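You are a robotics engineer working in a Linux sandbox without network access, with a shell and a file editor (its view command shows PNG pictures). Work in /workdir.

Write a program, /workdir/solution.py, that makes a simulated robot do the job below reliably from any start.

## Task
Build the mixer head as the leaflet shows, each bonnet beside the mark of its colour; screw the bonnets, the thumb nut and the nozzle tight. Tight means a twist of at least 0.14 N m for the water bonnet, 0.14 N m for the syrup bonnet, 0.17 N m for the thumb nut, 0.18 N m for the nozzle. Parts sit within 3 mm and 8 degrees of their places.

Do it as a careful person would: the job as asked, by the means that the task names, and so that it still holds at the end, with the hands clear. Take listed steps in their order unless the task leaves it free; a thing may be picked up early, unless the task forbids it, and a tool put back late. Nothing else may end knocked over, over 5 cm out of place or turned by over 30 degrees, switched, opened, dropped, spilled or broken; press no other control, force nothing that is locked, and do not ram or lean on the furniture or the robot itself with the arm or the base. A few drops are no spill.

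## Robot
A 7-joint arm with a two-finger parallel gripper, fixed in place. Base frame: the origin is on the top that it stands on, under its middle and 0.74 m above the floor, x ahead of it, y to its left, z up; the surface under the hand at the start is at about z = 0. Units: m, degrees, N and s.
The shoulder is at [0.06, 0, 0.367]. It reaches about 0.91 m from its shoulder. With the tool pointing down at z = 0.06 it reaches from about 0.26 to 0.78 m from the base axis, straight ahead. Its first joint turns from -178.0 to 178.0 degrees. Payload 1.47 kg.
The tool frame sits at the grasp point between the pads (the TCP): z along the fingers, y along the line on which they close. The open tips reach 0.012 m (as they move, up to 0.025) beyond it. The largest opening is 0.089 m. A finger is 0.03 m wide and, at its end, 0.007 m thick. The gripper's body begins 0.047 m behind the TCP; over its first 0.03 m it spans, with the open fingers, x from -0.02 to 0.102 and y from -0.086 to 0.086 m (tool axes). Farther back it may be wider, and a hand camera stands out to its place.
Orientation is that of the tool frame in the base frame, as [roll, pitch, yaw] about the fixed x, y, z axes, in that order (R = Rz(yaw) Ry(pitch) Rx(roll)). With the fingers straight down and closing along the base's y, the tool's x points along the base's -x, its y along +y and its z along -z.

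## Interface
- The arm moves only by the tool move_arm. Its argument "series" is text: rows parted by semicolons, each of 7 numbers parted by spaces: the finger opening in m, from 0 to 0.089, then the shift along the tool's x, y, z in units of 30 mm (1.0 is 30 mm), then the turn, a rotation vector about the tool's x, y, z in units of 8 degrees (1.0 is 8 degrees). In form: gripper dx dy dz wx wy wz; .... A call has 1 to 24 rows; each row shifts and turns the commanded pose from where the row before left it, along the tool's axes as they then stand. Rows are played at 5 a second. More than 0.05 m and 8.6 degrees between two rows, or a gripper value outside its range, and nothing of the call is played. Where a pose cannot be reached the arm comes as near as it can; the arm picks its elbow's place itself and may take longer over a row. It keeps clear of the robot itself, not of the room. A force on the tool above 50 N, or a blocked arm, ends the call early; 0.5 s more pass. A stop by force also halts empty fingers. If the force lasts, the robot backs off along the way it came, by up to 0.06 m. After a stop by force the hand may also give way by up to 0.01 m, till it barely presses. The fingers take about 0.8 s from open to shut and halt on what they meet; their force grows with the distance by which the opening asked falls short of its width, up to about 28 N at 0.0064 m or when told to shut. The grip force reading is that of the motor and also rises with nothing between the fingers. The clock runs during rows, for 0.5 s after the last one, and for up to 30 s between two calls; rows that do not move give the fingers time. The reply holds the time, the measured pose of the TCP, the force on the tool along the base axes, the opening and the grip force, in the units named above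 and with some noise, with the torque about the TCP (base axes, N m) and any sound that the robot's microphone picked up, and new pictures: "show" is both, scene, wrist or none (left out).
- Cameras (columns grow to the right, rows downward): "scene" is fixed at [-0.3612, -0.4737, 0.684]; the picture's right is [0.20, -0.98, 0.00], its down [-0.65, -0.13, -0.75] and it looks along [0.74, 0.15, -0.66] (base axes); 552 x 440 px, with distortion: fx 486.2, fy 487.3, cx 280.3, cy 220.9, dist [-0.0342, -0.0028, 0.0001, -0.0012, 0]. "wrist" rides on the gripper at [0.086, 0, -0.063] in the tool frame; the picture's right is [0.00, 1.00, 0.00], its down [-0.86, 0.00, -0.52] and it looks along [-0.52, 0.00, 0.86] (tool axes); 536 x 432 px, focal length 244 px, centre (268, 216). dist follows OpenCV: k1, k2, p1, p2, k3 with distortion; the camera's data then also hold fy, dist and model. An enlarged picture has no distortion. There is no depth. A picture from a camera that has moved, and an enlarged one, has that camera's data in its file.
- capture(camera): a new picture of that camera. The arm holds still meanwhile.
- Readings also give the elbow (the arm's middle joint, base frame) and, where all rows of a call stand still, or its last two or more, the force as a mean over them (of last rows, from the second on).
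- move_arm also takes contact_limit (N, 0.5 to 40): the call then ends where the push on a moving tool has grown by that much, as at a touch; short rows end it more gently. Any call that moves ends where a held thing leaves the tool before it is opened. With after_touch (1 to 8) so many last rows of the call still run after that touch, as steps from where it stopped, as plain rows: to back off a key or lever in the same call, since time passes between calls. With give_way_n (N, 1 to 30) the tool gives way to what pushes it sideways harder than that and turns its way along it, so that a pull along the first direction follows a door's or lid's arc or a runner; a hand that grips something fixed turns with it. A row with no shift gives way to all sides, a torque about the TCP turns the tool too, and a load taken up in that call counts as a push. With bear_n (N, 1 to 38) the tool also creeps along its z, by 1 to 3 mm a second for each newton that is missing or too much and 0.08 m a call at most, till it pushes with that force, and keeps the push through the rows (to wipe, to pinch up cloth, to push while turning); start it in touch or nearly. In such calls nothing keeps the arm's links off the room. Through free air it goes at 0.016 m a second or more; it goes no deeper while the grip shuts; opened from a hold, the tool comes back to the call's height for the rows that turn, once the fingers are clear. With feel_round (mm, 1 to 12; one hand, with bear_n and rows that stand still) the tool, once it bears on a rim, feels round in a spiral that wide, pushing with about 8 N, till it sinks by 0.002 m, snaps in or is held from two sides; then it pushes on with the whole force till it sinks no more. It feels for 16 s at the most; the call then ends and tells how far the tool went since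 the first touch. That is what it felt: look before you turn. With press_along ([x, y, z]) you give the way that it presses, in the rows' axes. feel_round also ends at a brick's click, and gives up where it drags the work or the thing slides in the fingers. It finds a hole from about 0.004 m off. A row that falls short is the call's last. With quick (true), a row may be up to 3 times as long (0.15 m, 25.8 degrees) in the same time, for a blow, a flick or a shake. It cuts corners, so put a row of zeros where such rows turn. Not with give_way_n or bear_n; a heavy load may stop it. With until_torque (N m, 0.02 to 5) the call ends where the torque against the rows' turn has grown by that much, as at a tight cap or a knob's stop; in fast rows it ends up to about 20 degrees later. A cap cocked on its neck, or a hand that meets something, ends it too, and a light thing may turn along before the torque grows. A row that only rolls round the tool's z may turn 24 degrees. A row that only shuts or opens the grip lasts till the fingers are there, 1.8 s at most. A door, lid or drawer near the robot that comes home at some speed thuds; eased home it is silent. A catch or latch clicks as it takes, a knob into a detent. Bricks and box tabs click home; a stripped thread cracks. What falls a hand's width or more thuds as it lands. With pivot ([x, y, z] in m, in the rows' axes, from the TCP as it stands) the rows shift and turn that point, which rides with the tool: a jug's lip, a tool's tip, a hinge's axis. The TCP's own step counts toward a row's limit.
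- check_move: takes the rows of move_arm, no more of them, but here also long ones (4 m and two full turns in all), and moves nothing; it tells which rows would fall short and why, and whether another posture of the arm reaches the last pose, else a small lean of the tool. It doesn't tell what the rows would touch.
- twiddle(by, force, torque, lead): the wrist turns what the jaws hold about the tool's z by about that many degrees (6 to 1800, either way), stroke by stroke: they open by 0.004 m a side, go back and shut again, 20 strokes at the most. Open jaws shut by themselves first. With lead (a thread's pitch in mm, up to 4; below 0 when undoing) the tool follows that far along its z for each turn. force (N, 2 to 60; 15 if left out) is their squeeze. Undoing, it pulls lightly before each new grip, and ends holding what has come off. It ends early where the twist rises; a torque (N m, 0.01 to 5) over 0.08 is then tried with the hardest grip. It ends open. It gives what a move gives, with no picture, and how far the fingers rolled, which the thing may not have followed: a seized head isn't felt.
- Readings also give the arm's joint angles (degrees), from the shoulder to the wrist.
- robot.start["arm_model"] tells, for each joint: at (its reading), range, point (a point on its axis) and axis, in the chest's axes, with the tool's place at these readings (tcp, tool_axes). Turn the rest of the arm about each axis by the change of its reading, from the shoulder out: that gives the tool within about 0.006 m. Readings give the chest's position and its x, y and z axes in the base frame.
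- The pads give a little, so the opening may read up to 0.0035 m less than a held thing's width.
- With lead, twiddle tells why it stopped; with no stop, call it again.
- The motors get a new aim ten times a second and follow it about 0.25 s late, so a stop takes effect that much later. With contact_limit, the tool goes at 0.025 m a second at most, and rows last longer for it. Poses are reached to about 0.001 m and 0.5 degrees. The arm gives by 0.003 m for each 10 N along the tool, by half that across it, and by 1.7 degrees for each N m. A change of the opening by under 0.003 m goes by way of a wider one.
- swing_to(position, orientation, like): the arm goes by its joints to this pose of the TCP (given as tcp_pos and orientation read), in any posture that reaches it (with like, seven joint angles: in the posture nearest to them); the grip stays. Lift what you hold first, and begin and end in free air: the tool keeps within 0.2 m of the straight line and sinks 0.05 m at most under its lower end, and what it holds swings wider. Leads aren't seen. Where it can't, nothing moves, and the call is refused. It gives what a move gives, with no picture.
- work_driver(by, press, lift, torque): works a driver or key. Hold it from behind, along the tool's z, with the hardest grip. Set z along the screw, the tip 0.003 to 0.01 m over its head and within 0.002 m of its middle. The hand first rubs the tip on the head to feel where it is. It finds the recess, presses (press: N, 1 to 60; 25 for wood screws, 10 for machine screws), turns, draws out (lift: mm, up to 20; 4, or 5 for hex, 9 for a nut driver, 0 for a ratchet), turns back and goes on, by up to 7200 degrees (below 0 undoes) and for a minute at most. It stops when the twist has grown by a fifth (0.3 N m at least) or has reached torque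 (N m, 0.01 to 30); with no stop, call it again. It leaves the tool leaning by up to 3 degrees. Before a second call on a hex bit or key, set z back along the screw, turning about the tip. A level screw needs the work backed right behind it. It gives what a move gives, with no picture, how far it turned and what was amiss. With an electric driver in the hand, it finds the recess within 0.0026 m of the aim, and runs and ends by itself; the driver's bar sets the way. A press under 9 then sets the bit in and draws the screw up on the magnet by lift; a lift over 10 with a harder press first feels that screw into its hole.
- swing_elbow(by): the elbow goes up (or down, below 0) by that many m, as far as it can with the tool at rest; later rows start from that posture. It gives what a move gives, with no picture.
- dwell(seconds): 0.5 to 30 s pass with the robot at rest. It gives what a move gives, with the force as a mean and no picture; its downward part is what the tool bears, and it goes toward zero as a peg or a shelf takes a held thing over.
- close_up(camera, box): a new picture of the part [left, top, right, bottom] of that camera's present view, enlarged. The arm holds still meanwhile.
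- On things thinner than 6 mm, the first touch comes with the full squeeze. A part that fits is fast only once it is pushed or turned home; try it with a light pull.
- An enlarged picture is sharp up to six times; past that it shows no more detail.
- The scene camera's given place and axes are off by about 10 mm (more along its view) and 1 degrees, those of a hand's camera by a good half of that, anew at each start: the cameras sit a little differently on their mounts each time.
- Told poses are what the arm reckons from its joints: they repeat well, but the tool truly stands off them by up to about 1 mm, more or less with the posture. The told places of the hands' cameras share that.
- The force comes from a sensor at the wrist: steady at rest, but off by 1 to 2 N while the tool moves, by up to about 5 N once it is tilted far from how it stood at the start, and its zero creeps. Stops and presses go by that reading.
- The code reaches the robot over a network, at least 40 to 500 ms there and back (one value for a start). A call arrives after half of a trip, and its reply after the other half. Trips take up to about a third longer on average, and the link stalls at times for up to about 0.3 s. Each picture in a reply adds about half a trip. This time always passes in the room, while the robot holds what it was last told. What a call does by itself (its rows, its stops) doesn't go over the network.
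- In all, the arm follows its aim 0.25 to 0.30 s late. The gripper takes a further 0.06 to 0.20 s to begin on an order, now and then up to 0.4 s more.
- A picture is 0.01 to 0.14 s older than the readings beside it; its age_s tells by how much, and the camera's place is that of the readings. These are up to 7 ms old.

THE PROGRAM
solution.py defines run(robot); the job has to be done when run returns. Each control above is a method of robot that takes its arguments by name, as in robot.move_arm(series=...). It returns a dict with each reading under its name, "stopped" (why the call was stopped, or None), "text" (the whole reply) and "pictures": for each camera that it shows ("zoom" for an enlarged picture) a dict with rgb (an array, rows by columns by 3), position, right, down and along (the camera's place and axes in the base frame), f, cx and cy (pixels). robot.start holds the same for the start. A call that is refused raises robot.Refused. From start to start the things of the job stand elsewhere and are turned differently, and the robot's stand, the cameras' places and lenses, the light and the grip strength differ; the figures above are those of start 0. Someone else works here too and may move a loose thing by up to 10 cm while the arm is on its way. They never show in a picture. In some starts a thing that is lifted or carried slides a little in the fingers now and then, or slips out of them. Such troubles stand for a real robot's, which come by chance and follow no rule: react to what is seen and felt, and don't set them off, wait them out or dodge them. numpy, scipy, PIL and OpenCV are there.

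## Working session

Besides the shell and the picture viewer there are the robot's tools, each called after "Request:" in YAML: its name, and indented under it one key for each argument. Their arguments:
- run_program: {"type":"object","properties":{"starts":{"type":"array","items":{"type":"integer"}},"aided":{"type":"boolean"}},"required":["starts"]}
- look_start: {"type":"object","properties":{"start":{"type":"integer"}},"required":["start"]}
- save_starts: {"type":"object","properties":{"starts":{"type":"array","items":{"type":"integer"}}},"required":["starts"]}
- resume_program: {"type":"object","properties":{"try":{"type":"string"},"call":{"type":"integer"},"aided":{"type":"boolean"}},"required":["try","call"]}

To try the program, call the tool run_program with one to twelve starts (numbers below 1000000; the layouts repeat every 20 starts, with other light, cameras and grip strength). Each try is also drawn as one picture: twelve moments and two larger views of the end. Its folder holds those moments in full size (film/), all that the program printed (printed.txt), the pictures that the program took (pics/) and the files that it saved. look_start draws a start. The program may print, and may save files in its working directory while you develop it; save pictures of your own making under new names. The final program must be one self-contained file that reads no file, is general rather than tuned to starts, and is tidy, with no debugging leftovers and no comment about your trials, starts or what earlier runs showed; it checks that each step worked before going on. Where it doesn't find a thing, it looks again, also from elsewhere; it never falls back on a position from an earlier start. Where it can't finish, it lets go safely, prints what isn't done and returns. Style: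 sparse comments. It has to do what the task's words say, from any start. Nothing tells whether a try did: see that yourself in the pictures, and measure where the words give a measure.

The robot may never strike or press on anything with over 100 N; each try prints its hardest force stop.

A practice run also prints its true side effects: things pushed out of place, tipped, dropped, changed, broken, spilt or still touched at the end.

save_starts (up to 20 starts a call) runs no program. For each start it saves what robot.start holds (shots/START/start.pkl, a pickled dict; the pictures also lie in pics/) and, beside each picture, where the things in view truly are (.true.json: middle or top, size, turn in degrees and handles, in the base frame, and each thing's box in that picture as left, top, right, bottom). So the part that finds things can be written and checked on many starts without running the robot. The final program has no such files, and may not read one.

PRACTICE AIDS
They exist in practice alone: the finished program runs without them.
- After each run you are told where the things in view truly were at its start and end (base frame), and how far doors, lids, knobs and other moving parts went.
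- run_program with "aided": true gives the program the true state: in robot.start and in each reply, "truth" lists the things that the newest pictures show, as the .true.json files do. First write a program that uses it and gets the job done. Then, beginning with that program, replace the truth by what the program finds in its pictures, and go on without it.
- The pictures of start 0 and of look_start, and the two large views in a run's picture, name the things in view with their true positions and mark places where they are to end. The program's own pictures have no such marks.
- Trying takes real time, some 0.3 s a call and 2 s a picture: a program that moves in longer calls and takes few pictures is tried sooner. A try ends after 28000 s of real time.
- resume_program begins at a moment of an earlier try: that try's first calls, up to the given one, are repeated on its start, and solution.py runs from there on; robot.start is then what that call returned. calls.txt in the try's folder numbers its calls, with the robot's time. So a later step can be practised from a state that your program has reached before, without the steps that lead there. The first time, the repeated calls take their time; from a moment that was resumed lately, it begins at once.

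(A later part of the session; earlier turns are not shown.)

Request:
run_program:
  starts: [2000,2001,2002,2003,2004,2005,2006,2007,2008,2009]

```text
start 2000: the program ran to its end; ended at 1157 s after 662 calls; force stops 0; side effects: none; picture: runs/026_start2000/film.png
truly, at the start (base frame, m): ceramic sleeve middle [0.3, -0.399, 0.017], turned -120.0 degrees; flow piston middle [-0.015, -0.267, 0.022], turned 167.0 degrees; spring middle [0.269, -0.343, 0.01], turned 169.0 degrees; solenoid coil middle [0.694, -0.17, 0.027], turned 19.0 degrees; ceramic sleeve middle [0.177, -0.418, 0.017], turned 133.0 degrees; flow piston middle [-0.032, -0.227, 0.022], turned -83.0 degrees; spring middle [0.358, -0.061, 0.01], turned 5.0 degrees; solenoid coil middle [0.578, -0.415, 0.015], turned -34.0 degrees; coil yoke middle [0.683, -0.234, 0.022], turned 19.0 degrees; nozzle seal middle [0.574, -0.263, 0.023], turned 19.0 degrees; diffuser middle [0.743, -0.409, 0.021], turned 28.0 degrees; water bonnet middle [0.148, -0.338, 0.041], turned -102.0 degrees; syrup bonnet middle [0.275, -0.213, 0.017], turned -146.0 degrees; thumb nut middle [0.63, -0.418, 0.008], turned -43.0 degrees; nozzle middle [0.334, -0.156, 0.035], turned -62.0 degrees; nozzle parts board middle [0.623, -0.189, 0.01], turned 19.0 degrees
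truly, at the end (base frame, m): solenoid coil middle [0.425, -0.215, 0.055], turned 5.0 degrees; solenoid coil middle [0.376, -0.215, 0.055], turned -23.0 degrees; coil yoke middle [0.4, -0.215, 0.072], turned -180.0 degrees; nozzle seal middle [0.4, -0.279, 0.043], turned 11.0 degrees; diffuser middle [0.4, -0.279, 0.061], turned 32.0 degrees; water bonnet middle [0.334, -0.275, 0.069], turned -63.0 degrees; syrup bonnet middle [0.466, -0.275, 0.069], turned -10.0 degrees; thumb nut middle [0.4, -0.215, 0.082], turned -88.0 degrees; nozzle middle [0.4, -0.279, 0.08], turned -61.0 degrees; nozzle parts board middle [0.623, -0.189, 0.01], turned 19.0 degrees; regulator parts board middle [0.13, -0.275, 0.006], turned 0.0 degrees; mixer head leaflet middle [0.385, 0.101, 0.133], turned 3.0 degrees
At the sleeve: the sleeve is not where it was
The mixer head is built and tight.

start 2001: the program ran to its end; ended at 1133 s after 637 calls; force stops 0; side effects: none; picture: runs/026_start2001/film.png
truly, at the start (base frame, m): ceramic sleeve middle [0.288, -0.238, 0.017], turned 168.0 degrees; flow piston middle [0.181, 0.102, 0.022], turned 11.0 degrees; spring middle [0.341, 0.308, 0.01], turned -101.0 degrees; solenoid coil middle [0.622, 0.098, 0.015], turned 142.0 degrees; ceramic sleeve middle [0.34, -0.18, 0.017], turned 104.0 degrees; flow piston middle [0.17, -0.155, 0.022], turned 158.0 degrees; spring middle [0.296, 0.196, 0.01], turned 159.0 degrees; solenoid coil middle [0.636, 0.455, 0.027], turned 47.0 degrees; coil yoke middle [0.698, 0.438, 0.022], turned 47.0 degrees; nozzle seal middle [0.615, 0.361, 0.023], turned 47.0 degrees; diffuser middle [0.7, 0.184, 0.021], turned 164.0 degrees; water bonnet middle [0.322, -0.088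, 0.041], turned -30.0 degrees; syrup bonnet middle [0.344, 0.043, 0.029], turned 138.0 degrees; thumb nut middle [0.63, 0.544, 0.02], turned 137.0 degrees; nozzle middle [0.523, 0.101, 0.035], turned -174.0 degrees; regulator parts board middle [0.286, -0.032, 0.006], turned 45.0 degrees
truly, at the end (base frame, m): solenoid coil middle [0.418, 0.185, 0.055], turned 166.0 degrees; solenoid coil middle [0.452, 0.218, 0.055], turned 67.0 degrees; coil yoke middle [0.435, 0.201, 0.072], turned 45.0 degrees; nozzle seal middle [0.48, 0.156, 0.043], turned 124.0 degrees; diffuser middle [0.48, 0.156, 0.061], turned 161.0 degrees; water bonnet middle [0.431, 0.112, 0.069], turned 15.0 degrees; syrup bonnet middle [0.524, 0.206, 0.069], turned 146.0 degrees; thumb nut middle [0.435, 0.202, 0.082], turned -74.0 degrees; nozzle middle [0.48, 0.156, 0.08], turned -134.0 degrees; mixer head leaflet middle [0.231, 0.445, 0.133], turned 51.0 degrees; regulator parts board middle [0.286, -0.032, 0.006], turned 45.0 degrees; nozzle parts board middle [0.622, 0.448, 0.01], turned 47.0 degrees
The mixer head is built and tight.

start 2002: the program ran to its end; ended at 1371 s after 632 calls; force stops 0; side effects: none; picture: runs/026_start2002/film.png
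truly, at the start (base frame, m): ceramic sleeve middle [0.129, -0.637, 0.017], turned -120.0 degrees; flow piston middle [0.416, -0.432, 0.022], turned -162.0 degrees; spring middle [0.195, -0.258, 0.01], turned 92.0 degrees; solenoid coil middle [0.415, -0.174, 0.015], turned 25.0 degrees; ceramic sleeve middle [0.416, -0.585, 0.017], turned -141.0 degrees; flow piston middle [0.411, -0.657, 0.022], turned 118.0 degrees; spring middle [0.371, -0.449, 0.01], turned -5.0 degrees; solenoid coil middle [0.131, -0.278, 0.015], turned -147.0 degrees; coil yoke middle [0.326, -0.067, 0.022], turned 94.0 degrees; nozzle seal middle [0.327, -0.181, 0.023], turned 94.0 degrees; diffuser middle [0.157, -0.39, 0.021], turned -66.0 degrees; water bonnet middle [0.13, -0.705, 0.029], turned -84.0 degrees; syrup bonnet middle [0.156, -0.548, 0.017], turned 42.0 degrees; thumb nut middle [0.217, 0.044, 0.008], turned -139.0 degrees; nozzle middle [0.42, -0.042, 0.035], turned -7.0 degrees; mixer head leaflet middle [-0.056, -0.51, 0.133], turned 75.0 degrees
truly, at the end (base frame, m): solenoid coil middle [0.215, -0.376, 0.055], turned -18.0 degrees; solenoid coil middle [0.215, -0.424, 0.055], turned -144.0 degrees; coil yoke middle [0.215, -0.4, 0.072], turned 90.0 degrees; nozzle seal middle [0.279, -0.4, 0.043], turned 63.0 degrees; diffuser middle [0.279, -0.4, 0.061], turned -76.0 degrees; water bonnet middle [0.275, -0.466, 0.069], turned -57.0 degrees; syrup bonnet middle [0.275, -0.334, 0.069], turned 86.0 degrees; thumb nut middle [0.215, -0.4, 0.082], turned 92.0 degrees; nozzle middle [0.279, -0.4, 0.08], turned -77.0 degrees; mixer head leaflet middle [-0.056, -0.51, 0.133], turned 75.0 degrees; regulator parts board middle [0.275, -0.67, 0.006], turned 90.0 degrees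; nozzle parts board middle [0.268, -0.117, 0.01], turned 94.0 degrees
The mixer head is built and tight.

start 2003: the program ran to its end; ended at 1221 s after 617 calls; force stops 0; side effects: none; picture: runs/026_start2003/film.png
truly, at the start (base frame, m): ceramic sleeve middle [0.422, -0.31, 0.017], turned 59.0 degrees; flow piston middle [0.323, -0.446, 0.022], turned 50.0 degrees; spring middle [0.085, -0.573, 0.01], turned -125.0 degrees; solenoid coil middle [0.424, -0.204, 0.015], turned -145.0 degrees; ceramic sleeve middle [0.213, -0.42, 0.017], turned -32.0 degrees; flow piston middle [0.369, -0.226, 0.022], turned 101.0 degrees; spring middle [0.085, -0.325, 0.01], turned -151.0 degrees; solenoid coil middle [0.12, -0.181, 0.015], turned -116.0 degrees; coil yoke middle [0.321, 0.054, 0.022], turned 90.0 degrees; nozzle seal middle [0.314, -0.059, 0.023], turned 90.0 degrees; diffuser middle [0.204, 0.008, 0.025], turned 90.0 degrees; water bonnet middle [0.195, -0.729, 0.029], turned 22.0 degrees; syrup bonnet middle [0.131, -0.57, 0.029], turned -97.0 degrees; thumb nut middle [0.414, 0.029, 0.008], turned -113.0 degrees; nozzle middle [0.344, -0.318, 0.038], turned -103.0 degrees; nozzle parts board middle [0.259, 0.008, 0.01], turned 90.0 degrees
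truly, at the end (base frame, m): solenoid coil middle [0.215, -0.277, 0.055], turned 173.0 degrees; solenoid coil middle [0.215, -0.324, 0.055], turned -112.0 degrees; coil yoke middle [0.215, -0.3, 0.072], turned -90.0 degrees; nozzle seal middle [0.279, -0.3, 0.043], turned 45.0 degrees; diffuser middle [0.279, -0.3, 0.061], turned 20.0 degrees; water bonnet middle [0.275, -0.366, 0.069], turned -74.0 degrees; syrup bonnet middle [0.275, -0.234, 0.069], turned -64.0 degrees; thumb nut middle [0.215, -0.3, 0.082], turned 151.0 degrees; nozzle middle [0.279, -0.3, 0.08], turned -174.0 degrees; mixer head leaflet middle [-0.081, -0.363, 0.133], turned 90.0 degrees; nozzle parts board middle [0.259, 0.008, 0.01], turned 90.0 degrees; regulator parts board middle [0.279, -0.61, 0.006], turned 91.0 degrees
The mixer head is built and tight.

start 2004: the program ran to its end; ended at 1525 s after 700 calls; force stops 0; side effects: none; picture: runs/026_start2004/film.png
truly, at the start (base frame, m): ceramic sleeve middle [0.324, -0.225, 0.017], turned -2.0 degrees; flow piston middle [0.366, -0.263, 0.022], turned 140.0 degrees; spring middle [0.339, -0.297, 0.007], turned 141.0 degrees; solenoid coil middle [0.58, -0.646, 0.027], turned -39.0 degrees; ceramic sleeve middle [-0.031, -0.197, 0.017], turned -43.0 degrees; flow piston middle [0.279, -0.161, 0.022], turned -139.0 degrees; spring middle [0.379, -0.524, 0.01], turned -74.0 degrees; solenoid coil middle [0.534, -0.608, 0.027], turned -39.0 degrees; coil yoke middle [0.521, -0.671, 0.022], turned -39.0 degrees; nozzle seal middle [0.438, -0.594, 0.023], turned -39.0 degrees; diffuser middle [0.297, -0.554, 0.021], turned 17.0 degrees; water bonnet middle [0.212, -0.215, 0.041], turned -79.0 degrees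; syrup bonnet middle [0.143, -0.334, 0.041], turned -146.0 degrees; thumb nut middle [0.45, -0.361, 0.008], turned -24.0 degrees; nozzle middle [0.254, -0.479, 0.035], turned 103.0 degrees; regulator parts board middle [0.121, -0.236, 0.006], turned -41.0 degrees
truly, at the end (base frame, m): solenoid coil middle [0.36, -0.382, 0.055], turned -22.0 degrees; solenoid coil middle [0.326, -0.348, 0.055], turned 108.0 degrees; coil yoke middle [0.343, -0.364, 0.072], turned -45.0 degrees; nozzle seal middle [0.298, -0.409, 0.043], turned -22.0 degrees; diffuser middle [0.298, -0.409, 0.061], turned 22.0 degrees; water bonnet middle [0.254, -0.36, 0.069], turned -75.0 degrees; syrup bonnet middle [0.347, -0.453, 0.069], turned -120.0 degrees; thumb nut middle [0.343, -0.364, 0.082], turned -56.0 degrees; nozzle middle [0.298, -0.409, 0.08], turned 120.0 degrees; mixer head leaflet middle [0.595, -0.252, 0.133], turned -35.0 degrees; regulator parts board middle [0.121, -0.236, 0.006], turned -41.0 degrees; nozzle parts board middle [0.525, -0.595, 0.01], turned -39.0 degrees
At the spring: the spring is not where it was
The mixer head is built and tight.

start 2005: the program ran to its end; ended at 1218 s after 687 calls; force stops 0; side effects: none; picture: runs/026_start2005/film.png
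truly, at the start (base frame, m): ceramic sleeve middle [0.41, -0.551, 0.017], turned 111.0 degrees; flow piston middle [0.421, -0.498, 0.022], turned -114.0 degrees; spring middle [0.203, -0.42, 0.01], turned 174.0 degrees; solenoid coil middle [0.465, -0.123, 0.015], turned 161.0 degrees; ceramic sleeve middle [0.216, -0.483, 0.009], turned -89.0 degrees; flow piston middle [0.292, -0.544, 0.007], turned -159.0 degrees; spring middle [0.2, -0.731, 0.01], turned 170.0 degrees; solenoid coil middle [0.294, -0.121, 0.027], turned 64.0 degrees; coil yoke middle [0.358, -0.119, 0.022], turned 64.0 degrees; nozzle seal middle [0.302, -0.218, 0.023], turned 64.0 degrees; diffuser middle [0.463, -0.261, 0.021], turned 134.0 degrees; water bonnet middle [0.188, -0.619, 0.029], turned -175.0 degrees; syrup bonnet middle [0.255, -0.593, 0.041], turned -41.0 degrees; thumb nut middle [0.261, -0.039, 0.02], turned 154.0 degrees; nozzle middle [0.479, -0.393, 0.035], turned 140.0 degrees; mixer head leaflet middle [-0.014, -0.487, 0.133], turned 101.0 degrees
truly, at the end (base frame, m): solenoid coil middle [0.265, -0.377, 0.055], turned 122.0 degrees; solenoid coil middle [0.265, -0.425, 0.055], turned 36.0 degrees; coil yoke middle [0.265, -0.4, 0.072], turned -90.0 degrees; nozzle seal middle [0.329, -0.399, 0.043], turned 41.0 degrees; diffuser middle [0.329, -0.401, 0.061], turned 113.0 degrees; water bonnet middle [0.325, -0.466, 0.069], turned -153.0 degrees; syrup bonnet middle [0.325, -0.334, 0.069], turned -16.0 degrees; thumb nut middle [0.265, -0.4, 0.082], turned 59.0 degrees; nozzle middle [0.329, -0.4, 0.08], turned 102.0 degrees; nozzle parts board middle [0.282, -0.132, 0.01], turned 64.0 degrees; mixer head leaflet middle [-0.014, -0.487, 0.133], turned 101.0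 degrees; regulator parts board middle [0.336, -0.688, 0.006], turned 90.0 degrees
The mixer head is built and tight.

start 2006: the program ran to its end; ended at 1300 s after 632 calls; force stops 0; side effects: none; picture: runs/026_start2006/film.png
truly, at the start (base frame, m): ceramic sleeve middle [0.362, 0.133, 0.017], turned 138.0 degrees; flow piston middle [0.244, 0.189, 0.022], turned 27.0 degrees; spring middle [0.62, 0.181, 0.01], turned -135.0 degrees; solenoid coil middle [0.884, 0.075, 0.027], turned 8.0 degrees; ceramic sleeve middle [0.448, 0.241, 0.017], turned -62.0 degrees; flow piston middle [0.204, -0.118, 0.022], turned 100.0 degrees; spring middle [0.565, -0.075, 0.01], turned -126.0 degrees; solenoid coil middle [0.482, -0.087, 0.015], turned -55.0 degrees; coil yoke middle [0.862, 0.014, 0.022], turned 8.0 degrees; nozzle seal middle [0.749, 0.005, 0.023], turned 8.0 degrees; diffuser middle [0.513, 0.173, 0.021], turned -7.0 degrees; water bonnet middle [0.362, -0.065, 0.029], turned 167.0 degrees; syrup bonnet middle [0.353, 0.085, 0.023], turned -136.0 degrees; thumb nut middle [0.547, -0.045, 0.012], turned -26.0 degrees; nozzle middle [0.734, 0.109, 0.047], turned 98.0 degrees; regulator parts board middle [0.23, 0.025, 0.006], turned 0.0 degrees
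truly, at the end (base frame, m): solenoid coil middle [0.524, 0.085, 0.055], turned -16.0 degrees; solenoid coil middle [0.476, 0.086, 0.055], turned -26.0 degrees; coil yoke middle [0.5, 0.085, 0.072], turned 0.0 degrees; nozzle seal middle [0.5, 0.022, 0.042], turned 79.0 degrees; diffuser middle [0.5, 0.022, 0.061], turned -30.0 degrees; water bonnet middle [0.434, 0.025, 0.069], turned 179.0 degrees; syrup bonnet middle [0.566, 0.025, 0.069], turned -163.0 degrees; thumb nut middle [0.5, 0.085, 0.082], turned -178.0 degrees; nozzle middle [0.5, 0.021, 0.08], turned 73.0 degrees; mixer head leaflet middle [0.413, 0.372, 0.133], turned 1.0 degrees; regulator parts board middle [0.23, 0.025, 0.006], turned 0.0 degrees; nozzle parts board middle [0.809, 0.069, 0.01], turned 8.0 degrees
The mixer head is built and tight.

start 2007: the program ran to its end; ended at 1233 s after 685 calls; force stops 0; side effects: none; picture: runs/026_start2007/film.png
truly, at the start (base frame, m): ceramic sleeve middle [0.101, -0.196, 0.017], turned 110.0 degrees; flow piston middle [0.527, -0.353, 0.022], turned 109.0 degrees; spring middle [0.445, -0.376, 0.01], turned -127.0 degrees; solenoid coil middle [0.868, -0.213, 0.027], turned -5.0 degrees; ceramic sleeve middle [0.444, -0.089, 0.017], turned -133.0 degrees; flow piston middle [0.306, -0.366, 0.022], turned 10.0 degrees; spring middle [0.184, -0.336, 0.01], turned -158.0 degrees; solenoid coil middle [0.537, -0.107, 0.015], turned 112.0 degrees; coil yoke middle [0.833, -0.267, 0.022], turned -5.0 degrees; nozzle seal middle [0.721, -0.251, 0.023], turned -5.0 degrees; diffuser middle [0.607, -0.343, 0.021], turned 103.0 degrees; water bonnet middle [0.162, -0.071, 0.017], turned 56.0 degrees; syrup bonnet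 middle [0.29, -0.147, 0.041], turned -55.0 degrees; thumb nut middle [0.873, -0.148, 0.02], turned 85.0 degrees; nozzle middle [0.452, -0.293, 0.038], turned 114.0 degrees; regulator parts board middle [0.294, -0.195, 0.006], turned 1.0 degrees
truly, at the end (base frame, m): solenoid coil middle [0.574, -0.165, 0.055], turned -4.0 degrees; solenoid coil middle [0.526, -0.165, 0.055], turned 140.0 degrees; coil yoke middle [0.55, -0.165, 0.072], turned 0.0 degrees; nozzle seal middle [0.55, -0.229, 0.043], turned 19.0 degrees; diffuser middle [0.55, -0.229, 0.061], turned 98.0 degrees; water bonnet middle [0.484, -0.225, 0.069], turned 30.0 degrees; syrup bonnet middle [0.616, -0.225, 0.069], turned -41.0 degrees; thumb nut middle [0.55, -0.165, 0.082], turned 40.0 degrees; nozzle middle [0.55, -0.229, 0.08], turned 157.0 degrees; nozzle parts board middle [0.793, -0.202, 0.01], turned -5.0 degrees; mixer head leaflet middle [0.683, 0.088, 0.133], turned -15.0 degrees; regulator parts board middle [0.294, -0.195, 0.006], turned 1.0 degrees
The mixer head is built and tight.

start 2008: the program ran to its end; ended at 1272 s after 669 calls; force stops 0; side effects: none; picture: runs/026_start2008/film.png
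truly, at the start (base frame, m): ceramic sleeve middle [0.631, -0.103, 0.017], turned -53.0 degrees; flow piston middle [0.571, -0.212, 0.022], turned -52.0 degrees; spring middle [0.612, -0.062, 0.01], turned 163.0 degrees; solenoid coil middle [0.217, 0.198, 0.027], turned 116.0 degrees; ceramic sleeve middle [0.548, 0.052, 0.017], turned 32.0 degrees; flow piston middle [0.539, -0.051, 0.022], turned 114.0 degrees; spring middle [0.546, -0.236, 0.01], turned -74.0 degrees; solenoid coil middle [0.243, 0.144, 0.027], turned 116.0 degrees; coil yoke middle [0.281, 0.195, 0.022], turned 116.0 degrees; nozzle seal middle [0.324, 0.09, 0.023], turned 116.0 degrees; diffuser middle [0.195, 0.104, 0.025], turned 116.0 degrees; water bonnet middle [0.662, -0.4, 0.041], turned -50.0 degrees; syrup bonnet middle [0.578, -0.404, 0.016], turned -42.0 degrees; thumb nut middle [0.158, 0.17, 0.02], turned -154.0 degrees; nozzle middle [0.308, -0.123, 0.035], turned 119.0 degrees; mixer head leaflet middle [0.338, -0.393, 0.133], turned 142.0 degrees
truly, at the end (base frame, m): solenoid coil middle [0.418, -0.114, 0.055], turned 31.0 degrees; solenoid coil middle [0.452, -0.148, 0.055], turned 49.0 degrees; coil yoke middle [0.435, -0.131, 0.072], turned -45.0 degrees; nozzle seal middle [0.48, -0.086, 0.043], turned 84.0 degrees; diffuser middle [0.481, -0.086, 0.061], turned 65.0 degrees; water bonnet middle [0.524, -0.135, 0.069], turned -30.0 degrees; syrup bonnet middle [0.431, -0.042, 0.069], turned -143.0 degrees; thumb nut middle [0.435, -0.131, 0.082], turned 149.0 degrees; nozzle middle [0.48, -0.085, 0.08], turned 125.0 degrees; mixer head leaflet middle [0.338, -0.393, 0.133], turned 142.0 degrees; regulator parts board middle [0.7, -0.313, 0.006], turned 139.0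 degrees; nozzle parts board middle [0.245, 0.128, 0.01], turned 116.0 degrees
The mixer head is built and tight.

start 2009: the program ran to its end; ended at 1431 s after 703 calls; force stops 0; side effects: none; picture: runs/026_start2009/film.png
truly, at the start (base frame, m): ceramic sleeve middle [0.037, -0.316, 0.017], turned -43.0 degrees; flow piston middle [0.149, -0.033, 0.022], turned 39.0 degrees; spring middle [0.536, -0.33, 0.01], turned -57.0 degrees; solenoid coil middle [0.834, -0.122, 0.027], turned 11.0 degrees; ceramic sleeve middle [0.46, -0.051, 0.017], turned -93.0 degrees; flow piston middle [0.417, -0.082, 0.022], turned -155.0 degrees; spring middle [0.286, -0.37, 0.01], turned 16.0 degrees; solenoid coil middle [0.504, -0.119, 0.015], turned 86.0 degrees; coil yoke middle [0.815, -0.183, 0.022], turned 11.0 degrees; nozzle seal middle [0.702, -0.197, 0.023], turned 11.0 degrees; diffuser middle [0.591, -0.268, 0.021], turned -127.0 degrees; water bonnet middle [0.318, -0.323, 0.017], turned 103.0 degrees; syrup bonnet middle [0.311, -0.16, 0.017], turned 25.0 degrees; thumb nut middle [0.822, -0.058, 0.02], turned 101.0 degrees; nozzle middle [0.712, -0.38, 0.035], turned 51.0 degrees; mixer head leaflet middle [0.479, 0.141, 0.133], turned -7.0 degrees
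truly, at the end (base frame, m): solenoid coil middle [0.475, -0.165, 0.055], turned 6.0 degrees; solenoid coil middle [0.426, -0.165, 0.055], turned -25.0 degrees; coil yoke middle [0.451, -0.165, 0.072], turned -180.0 degrees; nozzle seal middle [0.45, -0.229, 0.043], turned 31.0 degrees; diffuser middle [0.45, -0.23, 0.061], turned -114.0 degrees; water bonnet middle [0.384, -0.225, 0.069], turned -68.0 degrees; syrup bonnet middle [0.516, -0.225, 0.069], turned -8.0 degrees; thumb nut middle [0.45, -0.165, 0.082], turned 167.0 degrees; nozzle middle [0.45, -0.229, 0.08], turned 45.0 degrees; regulator parts board middle [0.18, -0.225, 0.006], turned 0.0 degrees; mixer head leaflet middle [0.479, 0.141, 0.133], turned -7.0 degrees; nozzle parts board middle [0.759, -0.131, 0.01], turned 11.0 degrees
The mixer head is built and tight.
```

```bash
cd /workdir; ls runs/026_start2004; ls runs/026_start2004/film; for s in 2000 2001 2002 2003 2004 2005 2006 2007 2008 2009; do echo "== $s"; cat runs/026_start$s/printed.txt; grep -c . runs/026_start$s/calls.txt; done; head -5 runs/026_start2004/calls.txt | cut -c1-250; grep -n twiddle runs/026_start2004/calls.txt | cut -c1-250 | tail -8
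```

```text
calls.txt
film
film.png
pics
printed.txt
solution.py
00_0s.png
01_71s.png
02_106s.png
03_173s.png
04_241s.png
05_370s.png
06_515s.png
07_759s.png
08_899s.png
09_1115s.png
10_1305s.png
11_1525s.png
== 2000
At the sleeve: the sleeve is not where it was
The mixer head is built and tight.
662
== 2001
The mixer head is built and tight.
637
== 2002
The mixer head is built and tight.
632
== 2003
The mixer head is built and tight.
617
== 2004
At the spring: the spring is not where it was
The mixer head is built and tight.
700
== 2005
The mixer head is built and tight.
687
== 2006
The mixer head is built and tight.
632
== 2007
The mixer head is built and tight.
685
== 2008
The mixer head is built and tight.
669
== 2009
The mixer head is built and tight.
703
1 1.8 s swing_to
2 2.1 s close_up
3 5.4 s swing_to
4 5.8 s close_up
5 8.7 s swing_to
572:572 1223.2 s twiddle
576:576 1238.8 s twiddle
580:580 1261.7 s twiddle
680:680 1440.2 s twiddle
684:684 1456.2 s twiddle
688:688 1471.4 s twiddle
692:692 1497.0 s twiddle
696:696 1515.1 s twiddle
```

View /workdir/runs/026_start2004/film.png

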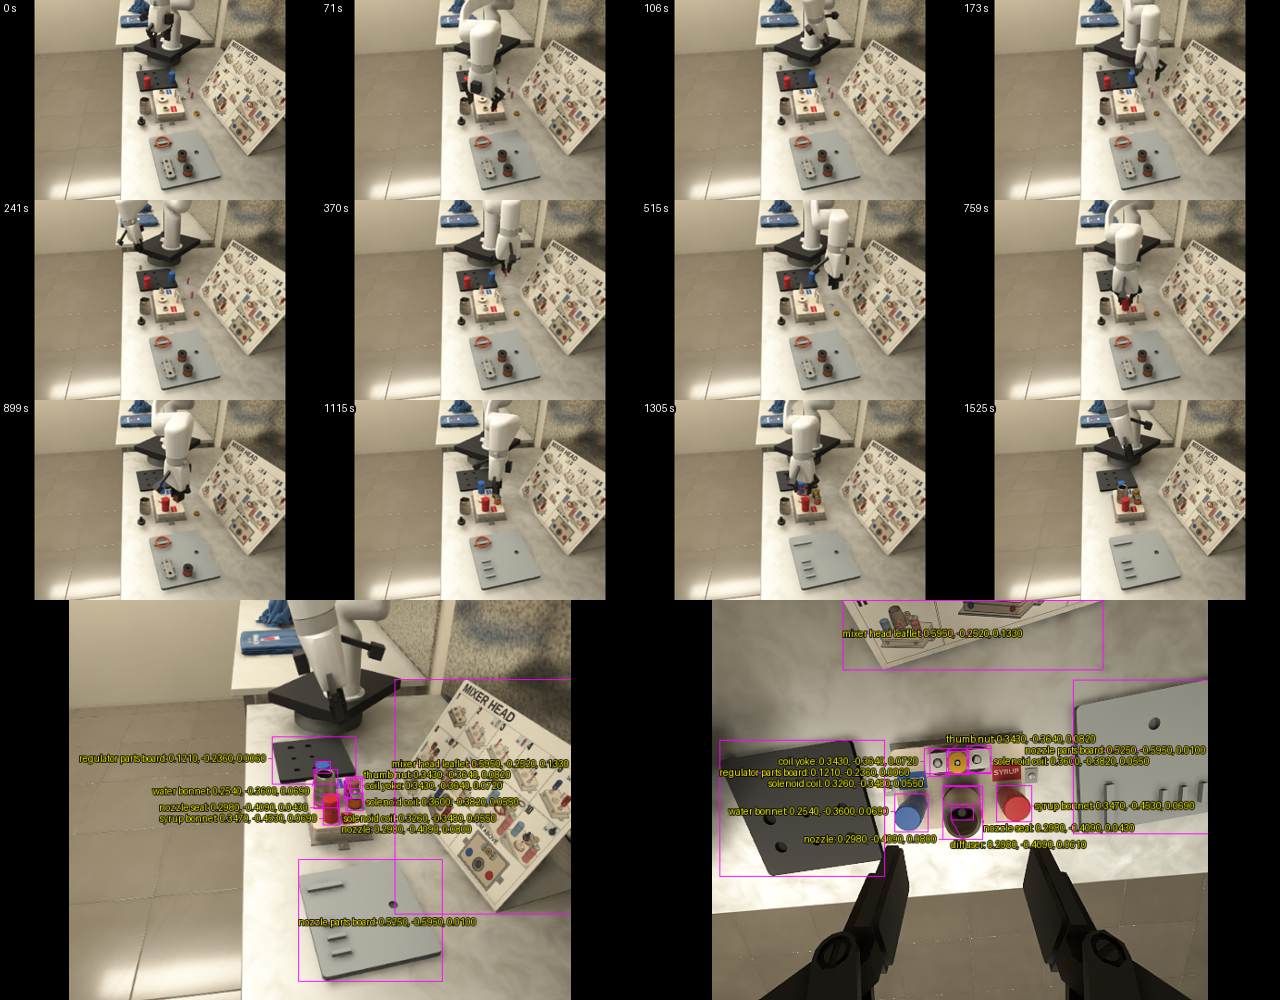

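Request:
run_program:
  starts: [2010,2011,2012,2013,2014,2015,2016,2017,2018,2019]

```text
start 2010: the program ran to its end; ended at 1273 s after 616 calls; force stops 0; side effects: none; picture: runs/027_start2010/film.png
truly, at the start (base frame, m): ceramic sleeve middle [0.438, -0.443, 0.009], turned -44.0 degrees; flow piston middle [0.419, -0.547, 0.022], turned -109.0 degrees; spring middle [0.253, -0.618, 0.01], turned -26.0 degrees; solenoid coil middle [0.371, -0.255, 0.015], turned 71.0 degrees; ceramic sleeve middle [0.479, -0.463, 0.017], turned -162.0 degrees; flow piston middle [0.22, -0.557, 0.022], turned -147.0 degrees; spring middle [0.253, -0.536, 0.01], turned 51.0 degrees; solenoid coil middle [0.064, -0.266, 0.027], turned 132.0 degrees; coil yoke middle [0.087, -0.206, 0.022], turned 132.0 degrees; nozzle seal middle [0.157, -0.295, 0.023], turned 132.0 degrees; diffuser middle [0.256, -0.261, 0.021], turned -25.0 degrees; water bonnet middle [0.58, -0.666, 0.041], turned -120.0 degrees; syrup bonnet middle [0.361, -0.654, 0.029], turned -51.0 degrees; thumb nut middle [-0.024, -0.265, 0.02], turned -138.0 degrees; nozzle middle [0.079, -0.365, 0.047], turned -138.0 degrees
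truly, at the end (base frame, m): solenoid coil middle [0.311, -0.502, 0.055], turned 45.0 degrees; solenoid coil middle [0.276, -0.467, 0.055], turned -170.0 degrees; coil yoke middle [0.294, -0.485, 0.072], turned 135.0 degrees; nozzle seal middle [0.339, -0.44, 0.043], turned 156.0 degrees; diffuser middle [0.338, -0.44, 0.061], turned -25.0 degrees; water bonnet middle [0.383, -0.489, 0.069], turned -127.0 degrees; syrup bonnet middle [0.289, -0.395, 0.069], turned -35.0 degrees; thumb nut middle [0.294, -0.484, 0.082], turned -117.0 degrees; nozzle middle [0.339, -0.439, 0.08], turned -112.0 degrees; regulator parts board middle [0.56, -0.623, 0.006], turned 148.0 degrees; mixer head leaflet middle [0.03, -0.65, 0.133], turned 138.0 degrees; nozzle parts board middle [0.071, -0.281, 0.01], turned 132.0 degrees
The mixer head is built and tight.

start 2011: the program ran to its end; ended at 1862 s after 650 calls; force stops 0; side effects: none; picture: runs/027_start2011/film.png
truly, at the start (base frame, m): ceramic sleeve middle [0.779, 0.189, 0.017], turned -25.0 degrees; flow piston middle [0.532, 0.466, 0.022], turned 52.0 degrees; spring middle [0.301, 0.453, 0.01], turned -34.0 degrees; solenoid coil middle [0.307, 0.398, 0.015], turned 12.0 degrees; ceramic sleeve middle [0.349, 0.154, 0.017], turned 84.0 degrees; flow piston middle [0.55, 0.19, 0.022], turned 153.0 degrees; spring middle [0.631, 0.138, 0.01], turned 15.0 degrees; solenoid coil middle [0.285, 0.198, 0.015], turned 35.0 degrees; coil yoke middle [0.027, 0.359, 0.022], turned 163.0 degrees; nozzle seal middle [0.133, 0.319, 0.023], turned 163.0 degrees; diffuser middle [0.053, 0.47, 0.021], turned -135.0 degrees; water bonnet middle [0.608, 0.26, 0.041], turned -28.0 degrees; syrup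 bonnet middle [0.478, 0.209, 0.029], turned -161.0 degrees; thumb nut middle [0.109, 0.487, 0.008], turned -68.0 degrees; nozzle middle [0.42, 0.45, 0.035], turned -72.0 degrees; nozzle parts board middle [0.052, 0.286, 0.01], turned 163.0 degrees
truly, at the end (base frame, m): ceramic sleeve middle [0.284, 0.325, 0.045], turned -108.0 degrees; flow piston middle [0.416, 0.325, 0.058], turned 55.0 degrees; spring middle [0.301, 0.453, 0.01], turned -34.0 degrees; solenoid coil middle [0.17, 0.415, 0.015], turned -10.0 degrees; ceramic sleeve middle [0.416, 0.325, 0.045], turned 100.0 degrees; flow piston middle [0.284, 0.324, 0.058], turned -174.0 degrees; spring middle [0.417, 0.325, 0.081], turned 44.0 degrees; solenoid coil middle [0.285, 0.198, 0.015], turned 35.0 degrees; coil yoke middle [0.027, 0.359, 0.022], turned 163.0 degrees; nozzle seal middle [0.133, 0.319, 0.023], turned 163.0 degrees; diffuser middle [0.053, 0.47, 0.021], turned -135.0 degrees; water bonnet middle [0.608, 0.26, 0.041], turned -28.0 degrees; syrup bonnet middle [0.478, 0.209, 0.029], turned -161.0 degrees; thumb nut middle [0.109, 0.487, 0.008], turned -68.0 degrees; nozzle middle [0.42, 0.45, 0.035], turned -72.0 degrees; regulator parts board middle [0.628, 0.33, 0.006], turned -178.0 degrees
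At the spring: no grip was found for the spring
At the spring: no grip was found for the spring
At the spring: no grip was found for the spring
At the spring: no grip was found for the spring
At the spring: no grip was found for the spring
At the spring: no grip was found for the spring
At the spring: no grip was found for the spring
At the spring: no grip was found for the spring
At the spring: no grip was found for the spring
At the spring: no grip was found for the spring
At the spring: no grip was found for the spring
At the spring: no grip was found for the spring
At the spring: no grip was found for the spring
At the spring: no grip was found for the spring
At the spring: no grip was found for the spring
At the spring: no grip was found for the spring
At the spring: no grip was found for the spring
At the spring: no grip was found for the spring
At the spring: no grip was found for the spring
At the spring: no grip was found for the spring
At the spring: no grip was found for the spring
At the spring: no grip was found for the spring
Not done: spring, water bonnet, syrup bonnet, coil, coil, yoke, thumb nut, seal, diffuser, nozzle

start 2012: the program ran to its end; ended at 1257 s after 641 calls; force stops 0; side effects: none; picture: runs/027_start2012/film.png
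truly, at the start (base frame, m): ceramic sleeve middle [0.691, -0.165, 0.017], turned 38.0 degrees; flow piston middle [0.431, -0.302, 0.022], turned 105.0 degrees; spring middle [0.619, -0.123, 0.01], turned 158.0 degrees; solenoid coil middle [0.245, 0.079, 0.027], turned 150.0 degrees; ceramic sleeve middle [0.65, -0.153, 0.017], turned -72.0 degrees; flow piston middle [0.706, -0.223, 0.022], turned -100.0 degrees; spring middle [0.799, -0.252, 0.01], turned -166.0 degrees; solenoid coil middle [0.514, -0.012, 0.015], turned -55.0 degrees; coil yoke middle [0.299, 0.113, 0.022], turned 150.0 degrees; nozzle seal middle [0.394, 0.051, 0.023], turned 150.0 degrees; diffuser middle [0.28, -0.011, 0.025], turned 150.0 degrees; water bonnet middle [0.574, -0.436, 0.029], turned -129.0 degrees; syrup bonnet middle [0.532, -0.407, 0.016], turned 137.0 degrees; thumb nut middle [0.212, 0.022, 0.02], turned -120.0 degrees; nozzle middle [0.378, -0.238, 0.035], turned 20.0 degrees; mixer head leaflet middle [0.242, -0.382, 0.133], turned 142.0 degrees
truly, at the end (base frame, m): solenoid coil middle [0.419, -0.185, 0.055], turned 95.0 degrees; solenoid coil middle [0.452, -0.218, 0.055], turned -85.0 degrees; coil yoke middle [0.435, -0.202, 0.072], turned 135.0 degrees; nozzle seal middle [0.48, -0.156, 0.043], turned 109.0 degrees; diffuser middle [0.48, -0.156, 0.061], turned 133.0 degrees; water bonnet middle [0.524, -0.206, 0.069], turned -114.0 degrees; syrup bonnet middle [0.431, -0.112, 0.069], turned 108.0 degrees; thumb nut middle [0.435, -0.201, 0.082], turned 175.0 degrees; nozzle middle [0.48, -0.156, 0.08], turned -2.0 degrees; mixer head leaflet middle [0.242, -0.382, 0.133], turned 142.0 degrees; regulator parts board middle [0.668, -0.35, 0.006], turned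 135.0 degrees; nozzle parts board middle [0.307, 0.037, 0.01], turned 150.0 degrees
The mixer head is built and tight.

start 2013: the program ran to its end; ended at 1412 s after 710 calls; force stops 0; side effects: mh coil on the floor; picture: runs/027_start2013/film.png
truly, at the start (base frame, m): ceramic sleeve middle [0.813, -0.205, 0.017], turned -144.0 degrees; flow piston middle [0.775, -0.393, 0.022], turned -29.0 degrees; spring middle [0.41, -0.207, 0.01], turned -108.0 degrees; solenoid coil middle [0.404, 0.18, 0.015], turned 47.0 degrees; ceramic sleeve middle [0.492, -0.368, 0.017], turned 145.0 degrees; flow piston middle [0.604, -0.133, 0.022], turned -175.0 degrees; spring middle [0.674, -0.085, 0.01], turned 148.0 degrees; solenoid coil middle [0.328, 0.263, 0.015], turned -145.0 degrees; coil yoke middle [0.303, 0.172, 0.022], turned 135.0 degrees; nozzle seal middle [0.378, 0.087, 0.023], turned 135.0 degrees; diffuser middle [0.253, 0.057, 0.025], turned 135.0 degrees; water bonnet middle [0.612, -0.295, 0.041], turned -162.0 degrees; syrup bonnet middle [0.481, -0.288, 0.029], turned 46.0 degrees; thumb nut middle [0.196, 0.106, 0.02], turned -135.0 degrees; nozzle middle [0.526, 0.045, 0.035], turned 18.0 degrees; mixer head leaflet middle [0.246, -0.381, 0.133], turned 140.0 degrees
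truly, at the end (base frame, m): solenoid coil middle [0.876, 0.543, -0.725], turned -87.0 degrees; solenoid coil middle [0.451, -0.148, 0.055], turned -179.0 degrees; coil yoke middle [0.303, 0.172, 0.022], turned 135.0 degrees; diffuser middle [0.253, 0.057, 0.025], turned 135.0 degrees; water bonnet middle [0.524, -0.135, 0.069], turned -137.0 degrees; syrup bonnet middle [0.431, -0.042, 0.069], turned 83.0 degrees; thumb nut middle [0.196, 0.106, 0.02], turned -135.0 degrees; nozzle middle [0.526, 0.045, 0.035], turned 18.0 degrees; regulator parts board middle [0.682, -0.283, 0.006], turned 132.0 degrees; nozzle parts board middle [0.291, 0.096, 0.01], turned 135.0 degrees
At the coil: the arm was stopped: the held thing left the tool; the commanded pose is now the measured one
At the coil: the arm was stopped: stopped in row 13: the held thing left the tool; the commanded pose is now the measured one
Stopped: no coil was found
Not done: coil, yoke, thumb nut, seal, diffuser, nozzle

start 2014: the program ran to its end; ended at 1255 s after 680 calls; force stops 0; side effects: none; picture: runs/027_start2014/film.png
truly, at the start (base frame, m): ceramic sleeve middle [0.612, 0.263, 0.017], turned -27.0 degrees; flow piston middle [0.85, 0.265, 0.022], turned 14.0 degrees; spring middle [0.689, 0.027, 0.01], turned 10.0 degrees; solenoid coil middle [0.327, 0.277, 0.015], turned 133.0 degrees; ceramic sleeve middle [0.689, 0.241, 0.017], turned -66.0 degrees; flow piston middle [0.584, 0.014, 0.022], turned 167.0 degrees; spring middle [0.755, -0.082, 0.01], turned 115.0 degrees; solenoid coil middle [0.525, -0.032, 0.015], turned 65.0 degrees; coil yoke middle [0.261, 0.117, 0.022], turned 163.0 degrees; nozzle seal middle [0.367, 0.078, 0.023], turned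 163.0 degrees; diffuser middle [0.27, -0.008, 0.025], turned 163.0 degrees; water bonnet middle [0.736, -0.013, 0.016], turned -177.0 degrees; syrup bonnet middle [0.703, -0.035, 0.029], turned -171.0 degrees; thumb nut middle [0.197, 0.009, 0.02], turned -107.0 degrees; nozzle middle [0.506, 0.22, 0.035], turned -175.0 degrees; nozzle parts board middle [0.286, 0.045, 0.01], turned 163.0 degrees
truly, at the end (base frame, m): solenoid coil middle [0.526, 0.066, 0.055], turned 106.0 degrees; solenoid coil middle [0.575, 0.065, 0.055], turned 69.0 degrees; coil yoke middle [0.55, 0.065, 0.072], turned -180.0 degrees; nozzle seal middle [0.55, 0.129, 0.043], turned 158.0 degrees; diffuser middle [0.55, 0.129, 0.061], turned 174.0 degrees; water bonnet middle [0.616, 0.125, 0.069], turned 101.0 degrees; syrup bonnet middle [0.484, 0.125, 0.069], turned -154.0 degrees; thumb nut middle [0.55, 0.065, 0.082], turned -133.0 degrees; nozzle middle [0.55, 0.129, 0.08], turned 166.0 degrees; regulator parts board middle [0.82, 0.125, 0.006], turned 180.0 degrees; nozzle parts board middle [0.286, 0.045, 0.01], turned 163.0 degrees; mixer head leaflet middle [0.53, -0.246, 0.133], turned 176.0 degrees
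The mixer head is built and tight.

start 2015: the program ran to its end; ended at 1241 s after 676 calls; force stops 0; side effects: none; picture: runs/027_start2015/film.png
truly, at the start (base frame, m): ceramic sleeve middle [0.338, 0.271, 0.009], turned 132.0 degrees; flow piston middle [0.563, 0.161, 0.022], turned 59.0 degrees; spring middle [0.517, 0.146, 0.01], turned -38.0 degrees; solenoid coil middle [0.735, 0.361, 0.015], turned -8.0 degrees; ceramic sleeve middle [0.142, 0.271, 0.017], turned -143.0 degrees; flow piston middle [0.276, 0.41, 0.022], turned 72.0 degrees; spring middle [0.258, -0.03, 0.01], turned 68.0 degrees; solenoid coil middle [0.612, 0.237, 0.015], turned 171.0 degrees; coil yoke middle [0.74, 0.479, 0.022], turned 45.0 degrees; nozzle seal middle [0.655, 0.403, 0.023], turned 45.0 degrees; diffuser middle [0.453, 0.484, 0.021], turned 33.0 degrees; water bonnet middle [0.32, 0.014, 0.041], turned 151.0 degrees; syrup bonnet middle [0.445, 0.08, 0.041], turned 5.0 degrees; thumb nut middle [0.584, 0.308, 0.008], turned -22.0 degrees; nozzle middle [0.376, 0.424, 0.035], turned 177.0 degrees; regulator parts board middle [0.327, 0.098, 0.006], turned 42.0 degrees
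truly, at the end (base frame, m): solenoid coil middle [0.451, 0.36, 0.055], turned 1.0 degrees; solenoid coil middle [0.417, 0.326, 0.055], turned -172.0 degrees; coil yoke middle [0.434, 0.343, 0.072], turned 45.0 degrees; nozzle seal middle [0.48, 0.298, 0.043], turned 52.0 degrees; diffuser middle [0.48, 0.298, 0.061], turned 11.0 degrees; water bonnet middle [0.431, 0.254, 0.069], turned 174.0 degrees; syrup bonnet middle [0.524, 0.347, 0.069], turned 28.0 degrees; thumb nut middle [0.435, 0.343, 0.082], turned 29.0 degrees; nozzle middle [0.48, 0.298, 0.08], turned 142.0 degrees; nozzle parts board middle [0.664, 0.49, 0.01], turned 45.0 degrees; regulator parts board middle [0.327, 0.098, 0.006], turned 42.0 degrees; mixer head leaflet middle [0.298, 0.62, 0.133], turned 42.0 degrees
At the sleeve: the fingers did not close on the sleeve as they should
The mixer head is built and tight.

start 2016: the program ran to its end; ended at 1185 s after 634 calls; force stops 0; side effects: none; picture: runs/027_start2016/film.png
truly, at the start (base frame, m): ceramic sleeve middle [0.371, -0.598, 0.017], turned 164.0 degrees; flow piston middle [0.283, -0.422, 0.007], turned 8.0 degrees; spring middle [0.361, -0.508, 0.01], turned -43.0 degrees; solenoid coil middle [0.227, 0.09, 0.027], turned 93.0 degrees; ceramic sleeve middle [0.122, -0.394, 0.017], turned 52.0 degrees; flow piston middle [0.371, -0.23, 0.022], turned 24.0 degrees; spring middle [0.151, -0.238, 0.01], turned 170.0 degrees; solenoid coil middle [0.412, -0.028, 0.015], turned 76.0 degrees; coil yoke middle [0.285, 0.063, 0.022], turned 93.0 degrees; nozzle seal middle [0.283, -0.05, 0.023], turned 93.0 degrees; diffuser middle [0.122, -0.337, 0.021], turned 29.0 degrees; water bonnet middle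 [0.133, -0.694, 0.041], turned 30.0 degrees; syrup bonnet middle [0.194, -0.656, 0.041], turned 136.0 degrees; thumb nut middle [0.153, -0.179, 0.008], turned 176.0 degrees; nozzle middle [0.355, -0.328, 0.035], turned -93.0 degrees; mixer head leaflet middle [-0.073, -0.416, 0.133], turned 79.0 degrees
truly, at the end (base frame, m): solenoid coil middle [0.215, -0.276, 0.055], turned -8.0 degrees; solenoid coil middle [0.215, -0.324, 0.055], turned 26.0 degrees; coil yoke middle [0.215, -0.3, 0.072], turned -90.0 degrees; nozzle seal middle [0.279, -0.301, 0.043], turned 49.0 degrees; diffuser middle [0.279, -0.3, 0.061], turned 51.0 degrees; water bonnet middle [0.275, -0.366, 0.069], turned 63.0 degrees; syrup bonnet middle [0.275, -0.234, 0.069], turned 162.0 degrees; thumb nut middle [0.215, -0.3, 0.082], turned 150.0 degrees; nozzle middle [0.279, -0.3, 0.08], turned -130.0 degrees; mixer head leaflet middle [-0.073, -0.416, 0.133], turned 79.0 degrees; regulator parts board middle [0.198, -0.604, 0.006], turned 100.0 degrees; nozzle parts board middle [0.225, 0.015, 0.01], turned 93.0 degrees
The mixer head is built and tight.

start 2017: the program ran to its end; ended at 1252 s after 654 calls; force stops 0; side effects: none; picture: runs/027_start2017/film.png
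truly, at the start (base frame, m): ceramic sleeve middle [0.748, 0.464, 0.017], turned 24.0 degrees; flow piston middle [0.577, 0.28, 0.007], turned 81.0 degrees; spring middle [0.43, 0.458, 0.01], turned -142.0 degrees; solenoid coil middle [0.066, 0.314, 0.027], turned 156.0 degrees; ceramic sleeve middle [0.526, 0.402, 0.017], turned 120.0 degrees; flow piston middle [0.588, 0.471, 0.022], turned 83.0 degrees; spring middle [0.618, 0.407, 0.01], turned -133.0 degrees; solenoid coil middle [0.25, 0.485, 0.015], turned 134.0 degrees; coil yoke middle [0.117, 0.354, 0.022], turned 156.0 degrees; nozzle seal middle [0.217, 0.302, 0.023], turned 156.0 degrees; diffuser middle [0.349, 0.142, 0.021], turned -12.0 degrees; water bonnet middle [0.7, 0.162, 0.041], turned 154.0 degrees; syrup bonnet middle [0.591, 0.232, 0.017], turned 93.0 degrees; thumb nut middle [0.355, 0.452, 0.008], turned -91.0 degrees; nozzle middle [0.495, 0.17, 0.035], turned -33.0 degrees; mixer head leaflet middle [0.425, -0.013, 0.133], turned 175.0 degrees
truly, at the end (base frame, m): solenoid coil middle [0.425, 0.265, 0.055], turned 84.0 degrees; solenoid coil middle [0.474, 0.265, 0.055], turned 95.0 degrees; coil yoke middle [0.45, 0.265, 0.072], turned 0.0 degrees; nozzle seal middle [0.45, 0.328, 0.043], turned 137.0 degrees; diffuser middle [0.449, 0.329, 0.061], turned 10.0 degrees; water bonnet middle [0.516, 0.325, 0.069], turned 179.0 degrees; syrup bonnet middle [0.384, 0.325, 0.069], turned 166.0 degrees; thumb nut middle [0.45, 0.265, 0.082], turned -162.0 degrees; nozzle middle [0.45, 0.329, 0.08], turned -25.0 degrees; mixer head leaflet middle [0.425, -0.013, 0.133], turned 175.0 degrees; regulator parts board middle [0.737, 0.263, 0.006], turned -175.0 degrees; nozzle parts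 board middle [0.133, 0.279, 0.01], turned 156.0 degrees
At the sleeve: the fingers did not close on the sleeve as they should
The mixer head is built and tight.

start 2018: the program ran to its end; ended at 1165 s after 632 calls; force stops 0; side effects: none; picture: runs/027_start2018/film.png
truly, at the start (base frame, m): ceramic sleeve middle [0.628, 0.33, 0.017], turned -88.0 degrees; flow piston middle [0.512, 0.345, 0.008], turned 4.0 degrees; spring middle [0.462, 0.148, 0.01], turned -119.0 degrees; solenoid coil middle [0.246, 0.421, 0.015], turned 94.0 degrees; ceramic sleeve middle [0.572, 0.36, 0.017], turned -64.0 degrees; flow piston middle [0.577, 0.396, 0.022], turned -83.0 degrees; spring middle [0.68, 0.125, 0.01], turned 116.0 degrees; solenoid coil middle [0.252, 0.195, 0.027], turned -177.0 degrees; coil yoke middle [0.219, 0.25, 0.022], turned -177.0 degrees; nozzle seal middle [0.332, 0.25, 0.023], turned -177.0 degrees; diffuser middle [0.544, 0.123, 0.021], turned -139.0 degrees; water bonnet middle [0.885, 0.205, 0.041], turned -106.0 degrees; syrup bonnet middle [0.731, 0.213, 0.041], turned 68.0 degrees; thumb nut middle [0.331, 0.415, 0.008], turned 113.0 degrees; nozzle middle [0.633, 0.21, 0.035], turned 170.0 degrees; nozzle parts board middle [0.267, 0.191, 0.01], turned -177.0 degrees
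truly, at the end (base frame, m): solenoid coil middle [0.476, 0.215, 0.055], turned 62.0 degrees; solenoid coil middle [0.524, 0.215, 0.055], turned 165.0 degrees; coil yoke middle [0.501, 0.215, 0.072], turned 180.0 degrees; nozzle seal middle [0.5, 0.278, 0.043], turned 152.0 degrees; diffuser middle [0.501, 0.279, 0.061], turned -117.0 degrees; water bonnet middle [0.566, 0.275, 0.069], turned -88.0 degrees; syrup bonnet middle [0.434, 0.275, 0.069], turned 77.0 degrees; thumb nut middle [0.5, 0.215, 0.082], turned 49.0 degrees; nozzle middle [0.5, 0.279, 0.08], turned 174.0 degrees; nozzle parts board middle [0.267, 0.191, 0.01], turned -177.0 degrees; mixer head leaflet middle [0.454, -0.063, 0.133], turned 174.0 degrees; regulator parts board middle [0.806, 0.276, 0.006], turned 175.0 degrees
The mixer head is built and tight.

start 2019: the program ran to its end; ended at 1765 s after 855 calls; force stops 0; side effects: none; picture: runs/027_start2019/film.png
truly, at the start (base frame, m): ceramic sleeve middle [0.674, -0.033, 0.017], turned 76.0 degrees; flow piston middle [0.592, 0.193, 0.022], turned 128.0 degrees; spring middle [0.665, 0.075, 0.007], turned 21.0 degrees; solenoid coil middle [0.237, 0.079, 0.027], turned -179.0 degrees; ceramic sleeve middle [0.665, 0.234, 0.017], turned 145.0 degrees; flow piston middle [0.585, -0.027, 0.022], turned 145.0 degrees; spring middle [0.498, 0.259, 0.01], turned 146.0 degrees; solenoid coil middle [0.435, 0.26, 0.015], turned -109.0 degrees; coil yoke middle [0.265, 0.137, 0.022], turned -179.0 degrees; nozzle seal middle [0.378, 0.133, 0.023], turned -179.0 degrees; diffuser middle [0.525, -0.02, 0.021], turned -80.0 degrees; water bonnet middle [0.811, 0.252, 0.029], turned 161.0 degrees; syrup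 bonnet middle [0.763, 0.086, 0.041], turned -177.0 degrees; thumb nut middle [0.262, 0.27, 0.008], turned 169.0 degrees; nozzle middle [0.381, 0.028, 0.047], turned -89.0 degrees; nozzle parts board middle [0.312, 0.076, 0.01], turned -179.0 degrees
truly, at the end (base frame, m): solenoid coil middle [0.527, 0.065, 0.055], turned 120.0 degrees; solenoid coil middle [0.574, 0.065, 0.055], turned -135.0 degrees; coil yoke middle [0.55, 0.065, 0.072], turned -180.0 degrees; nozzle seal middle [0.55, 0.128, 0.043], turned 152.0 degrees; diffuser middle [0.55, 0.129, 0.061], turned -57.0 degrees; water bonnet middle [0.616, 0.125, 0.069], turned -84.0 degrees; syrup bonnet middle [0.484, 0.125, 0.069], turned -165.0 degrees; thumb nut middle [0.55, 0.065, 0.082], turned 82.0 degrees; nozzle middle [0.55, 0.129, 0.08], turned -79.0 degrees; nozzle parts board middle [0.312, 0.076, 0.01], turned -179.0 degrees; mixer head leaflet middle [0.527, -0.207, 0.133], turned 176.0 degrees; regulator parts board middle [0.82, 0.125, 0.006], turned 180.0 degrees
At the coil: the arm was stopped: the held thing left the tool; the commanded pose is now the measured one
The mixer head is built and tight.
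```

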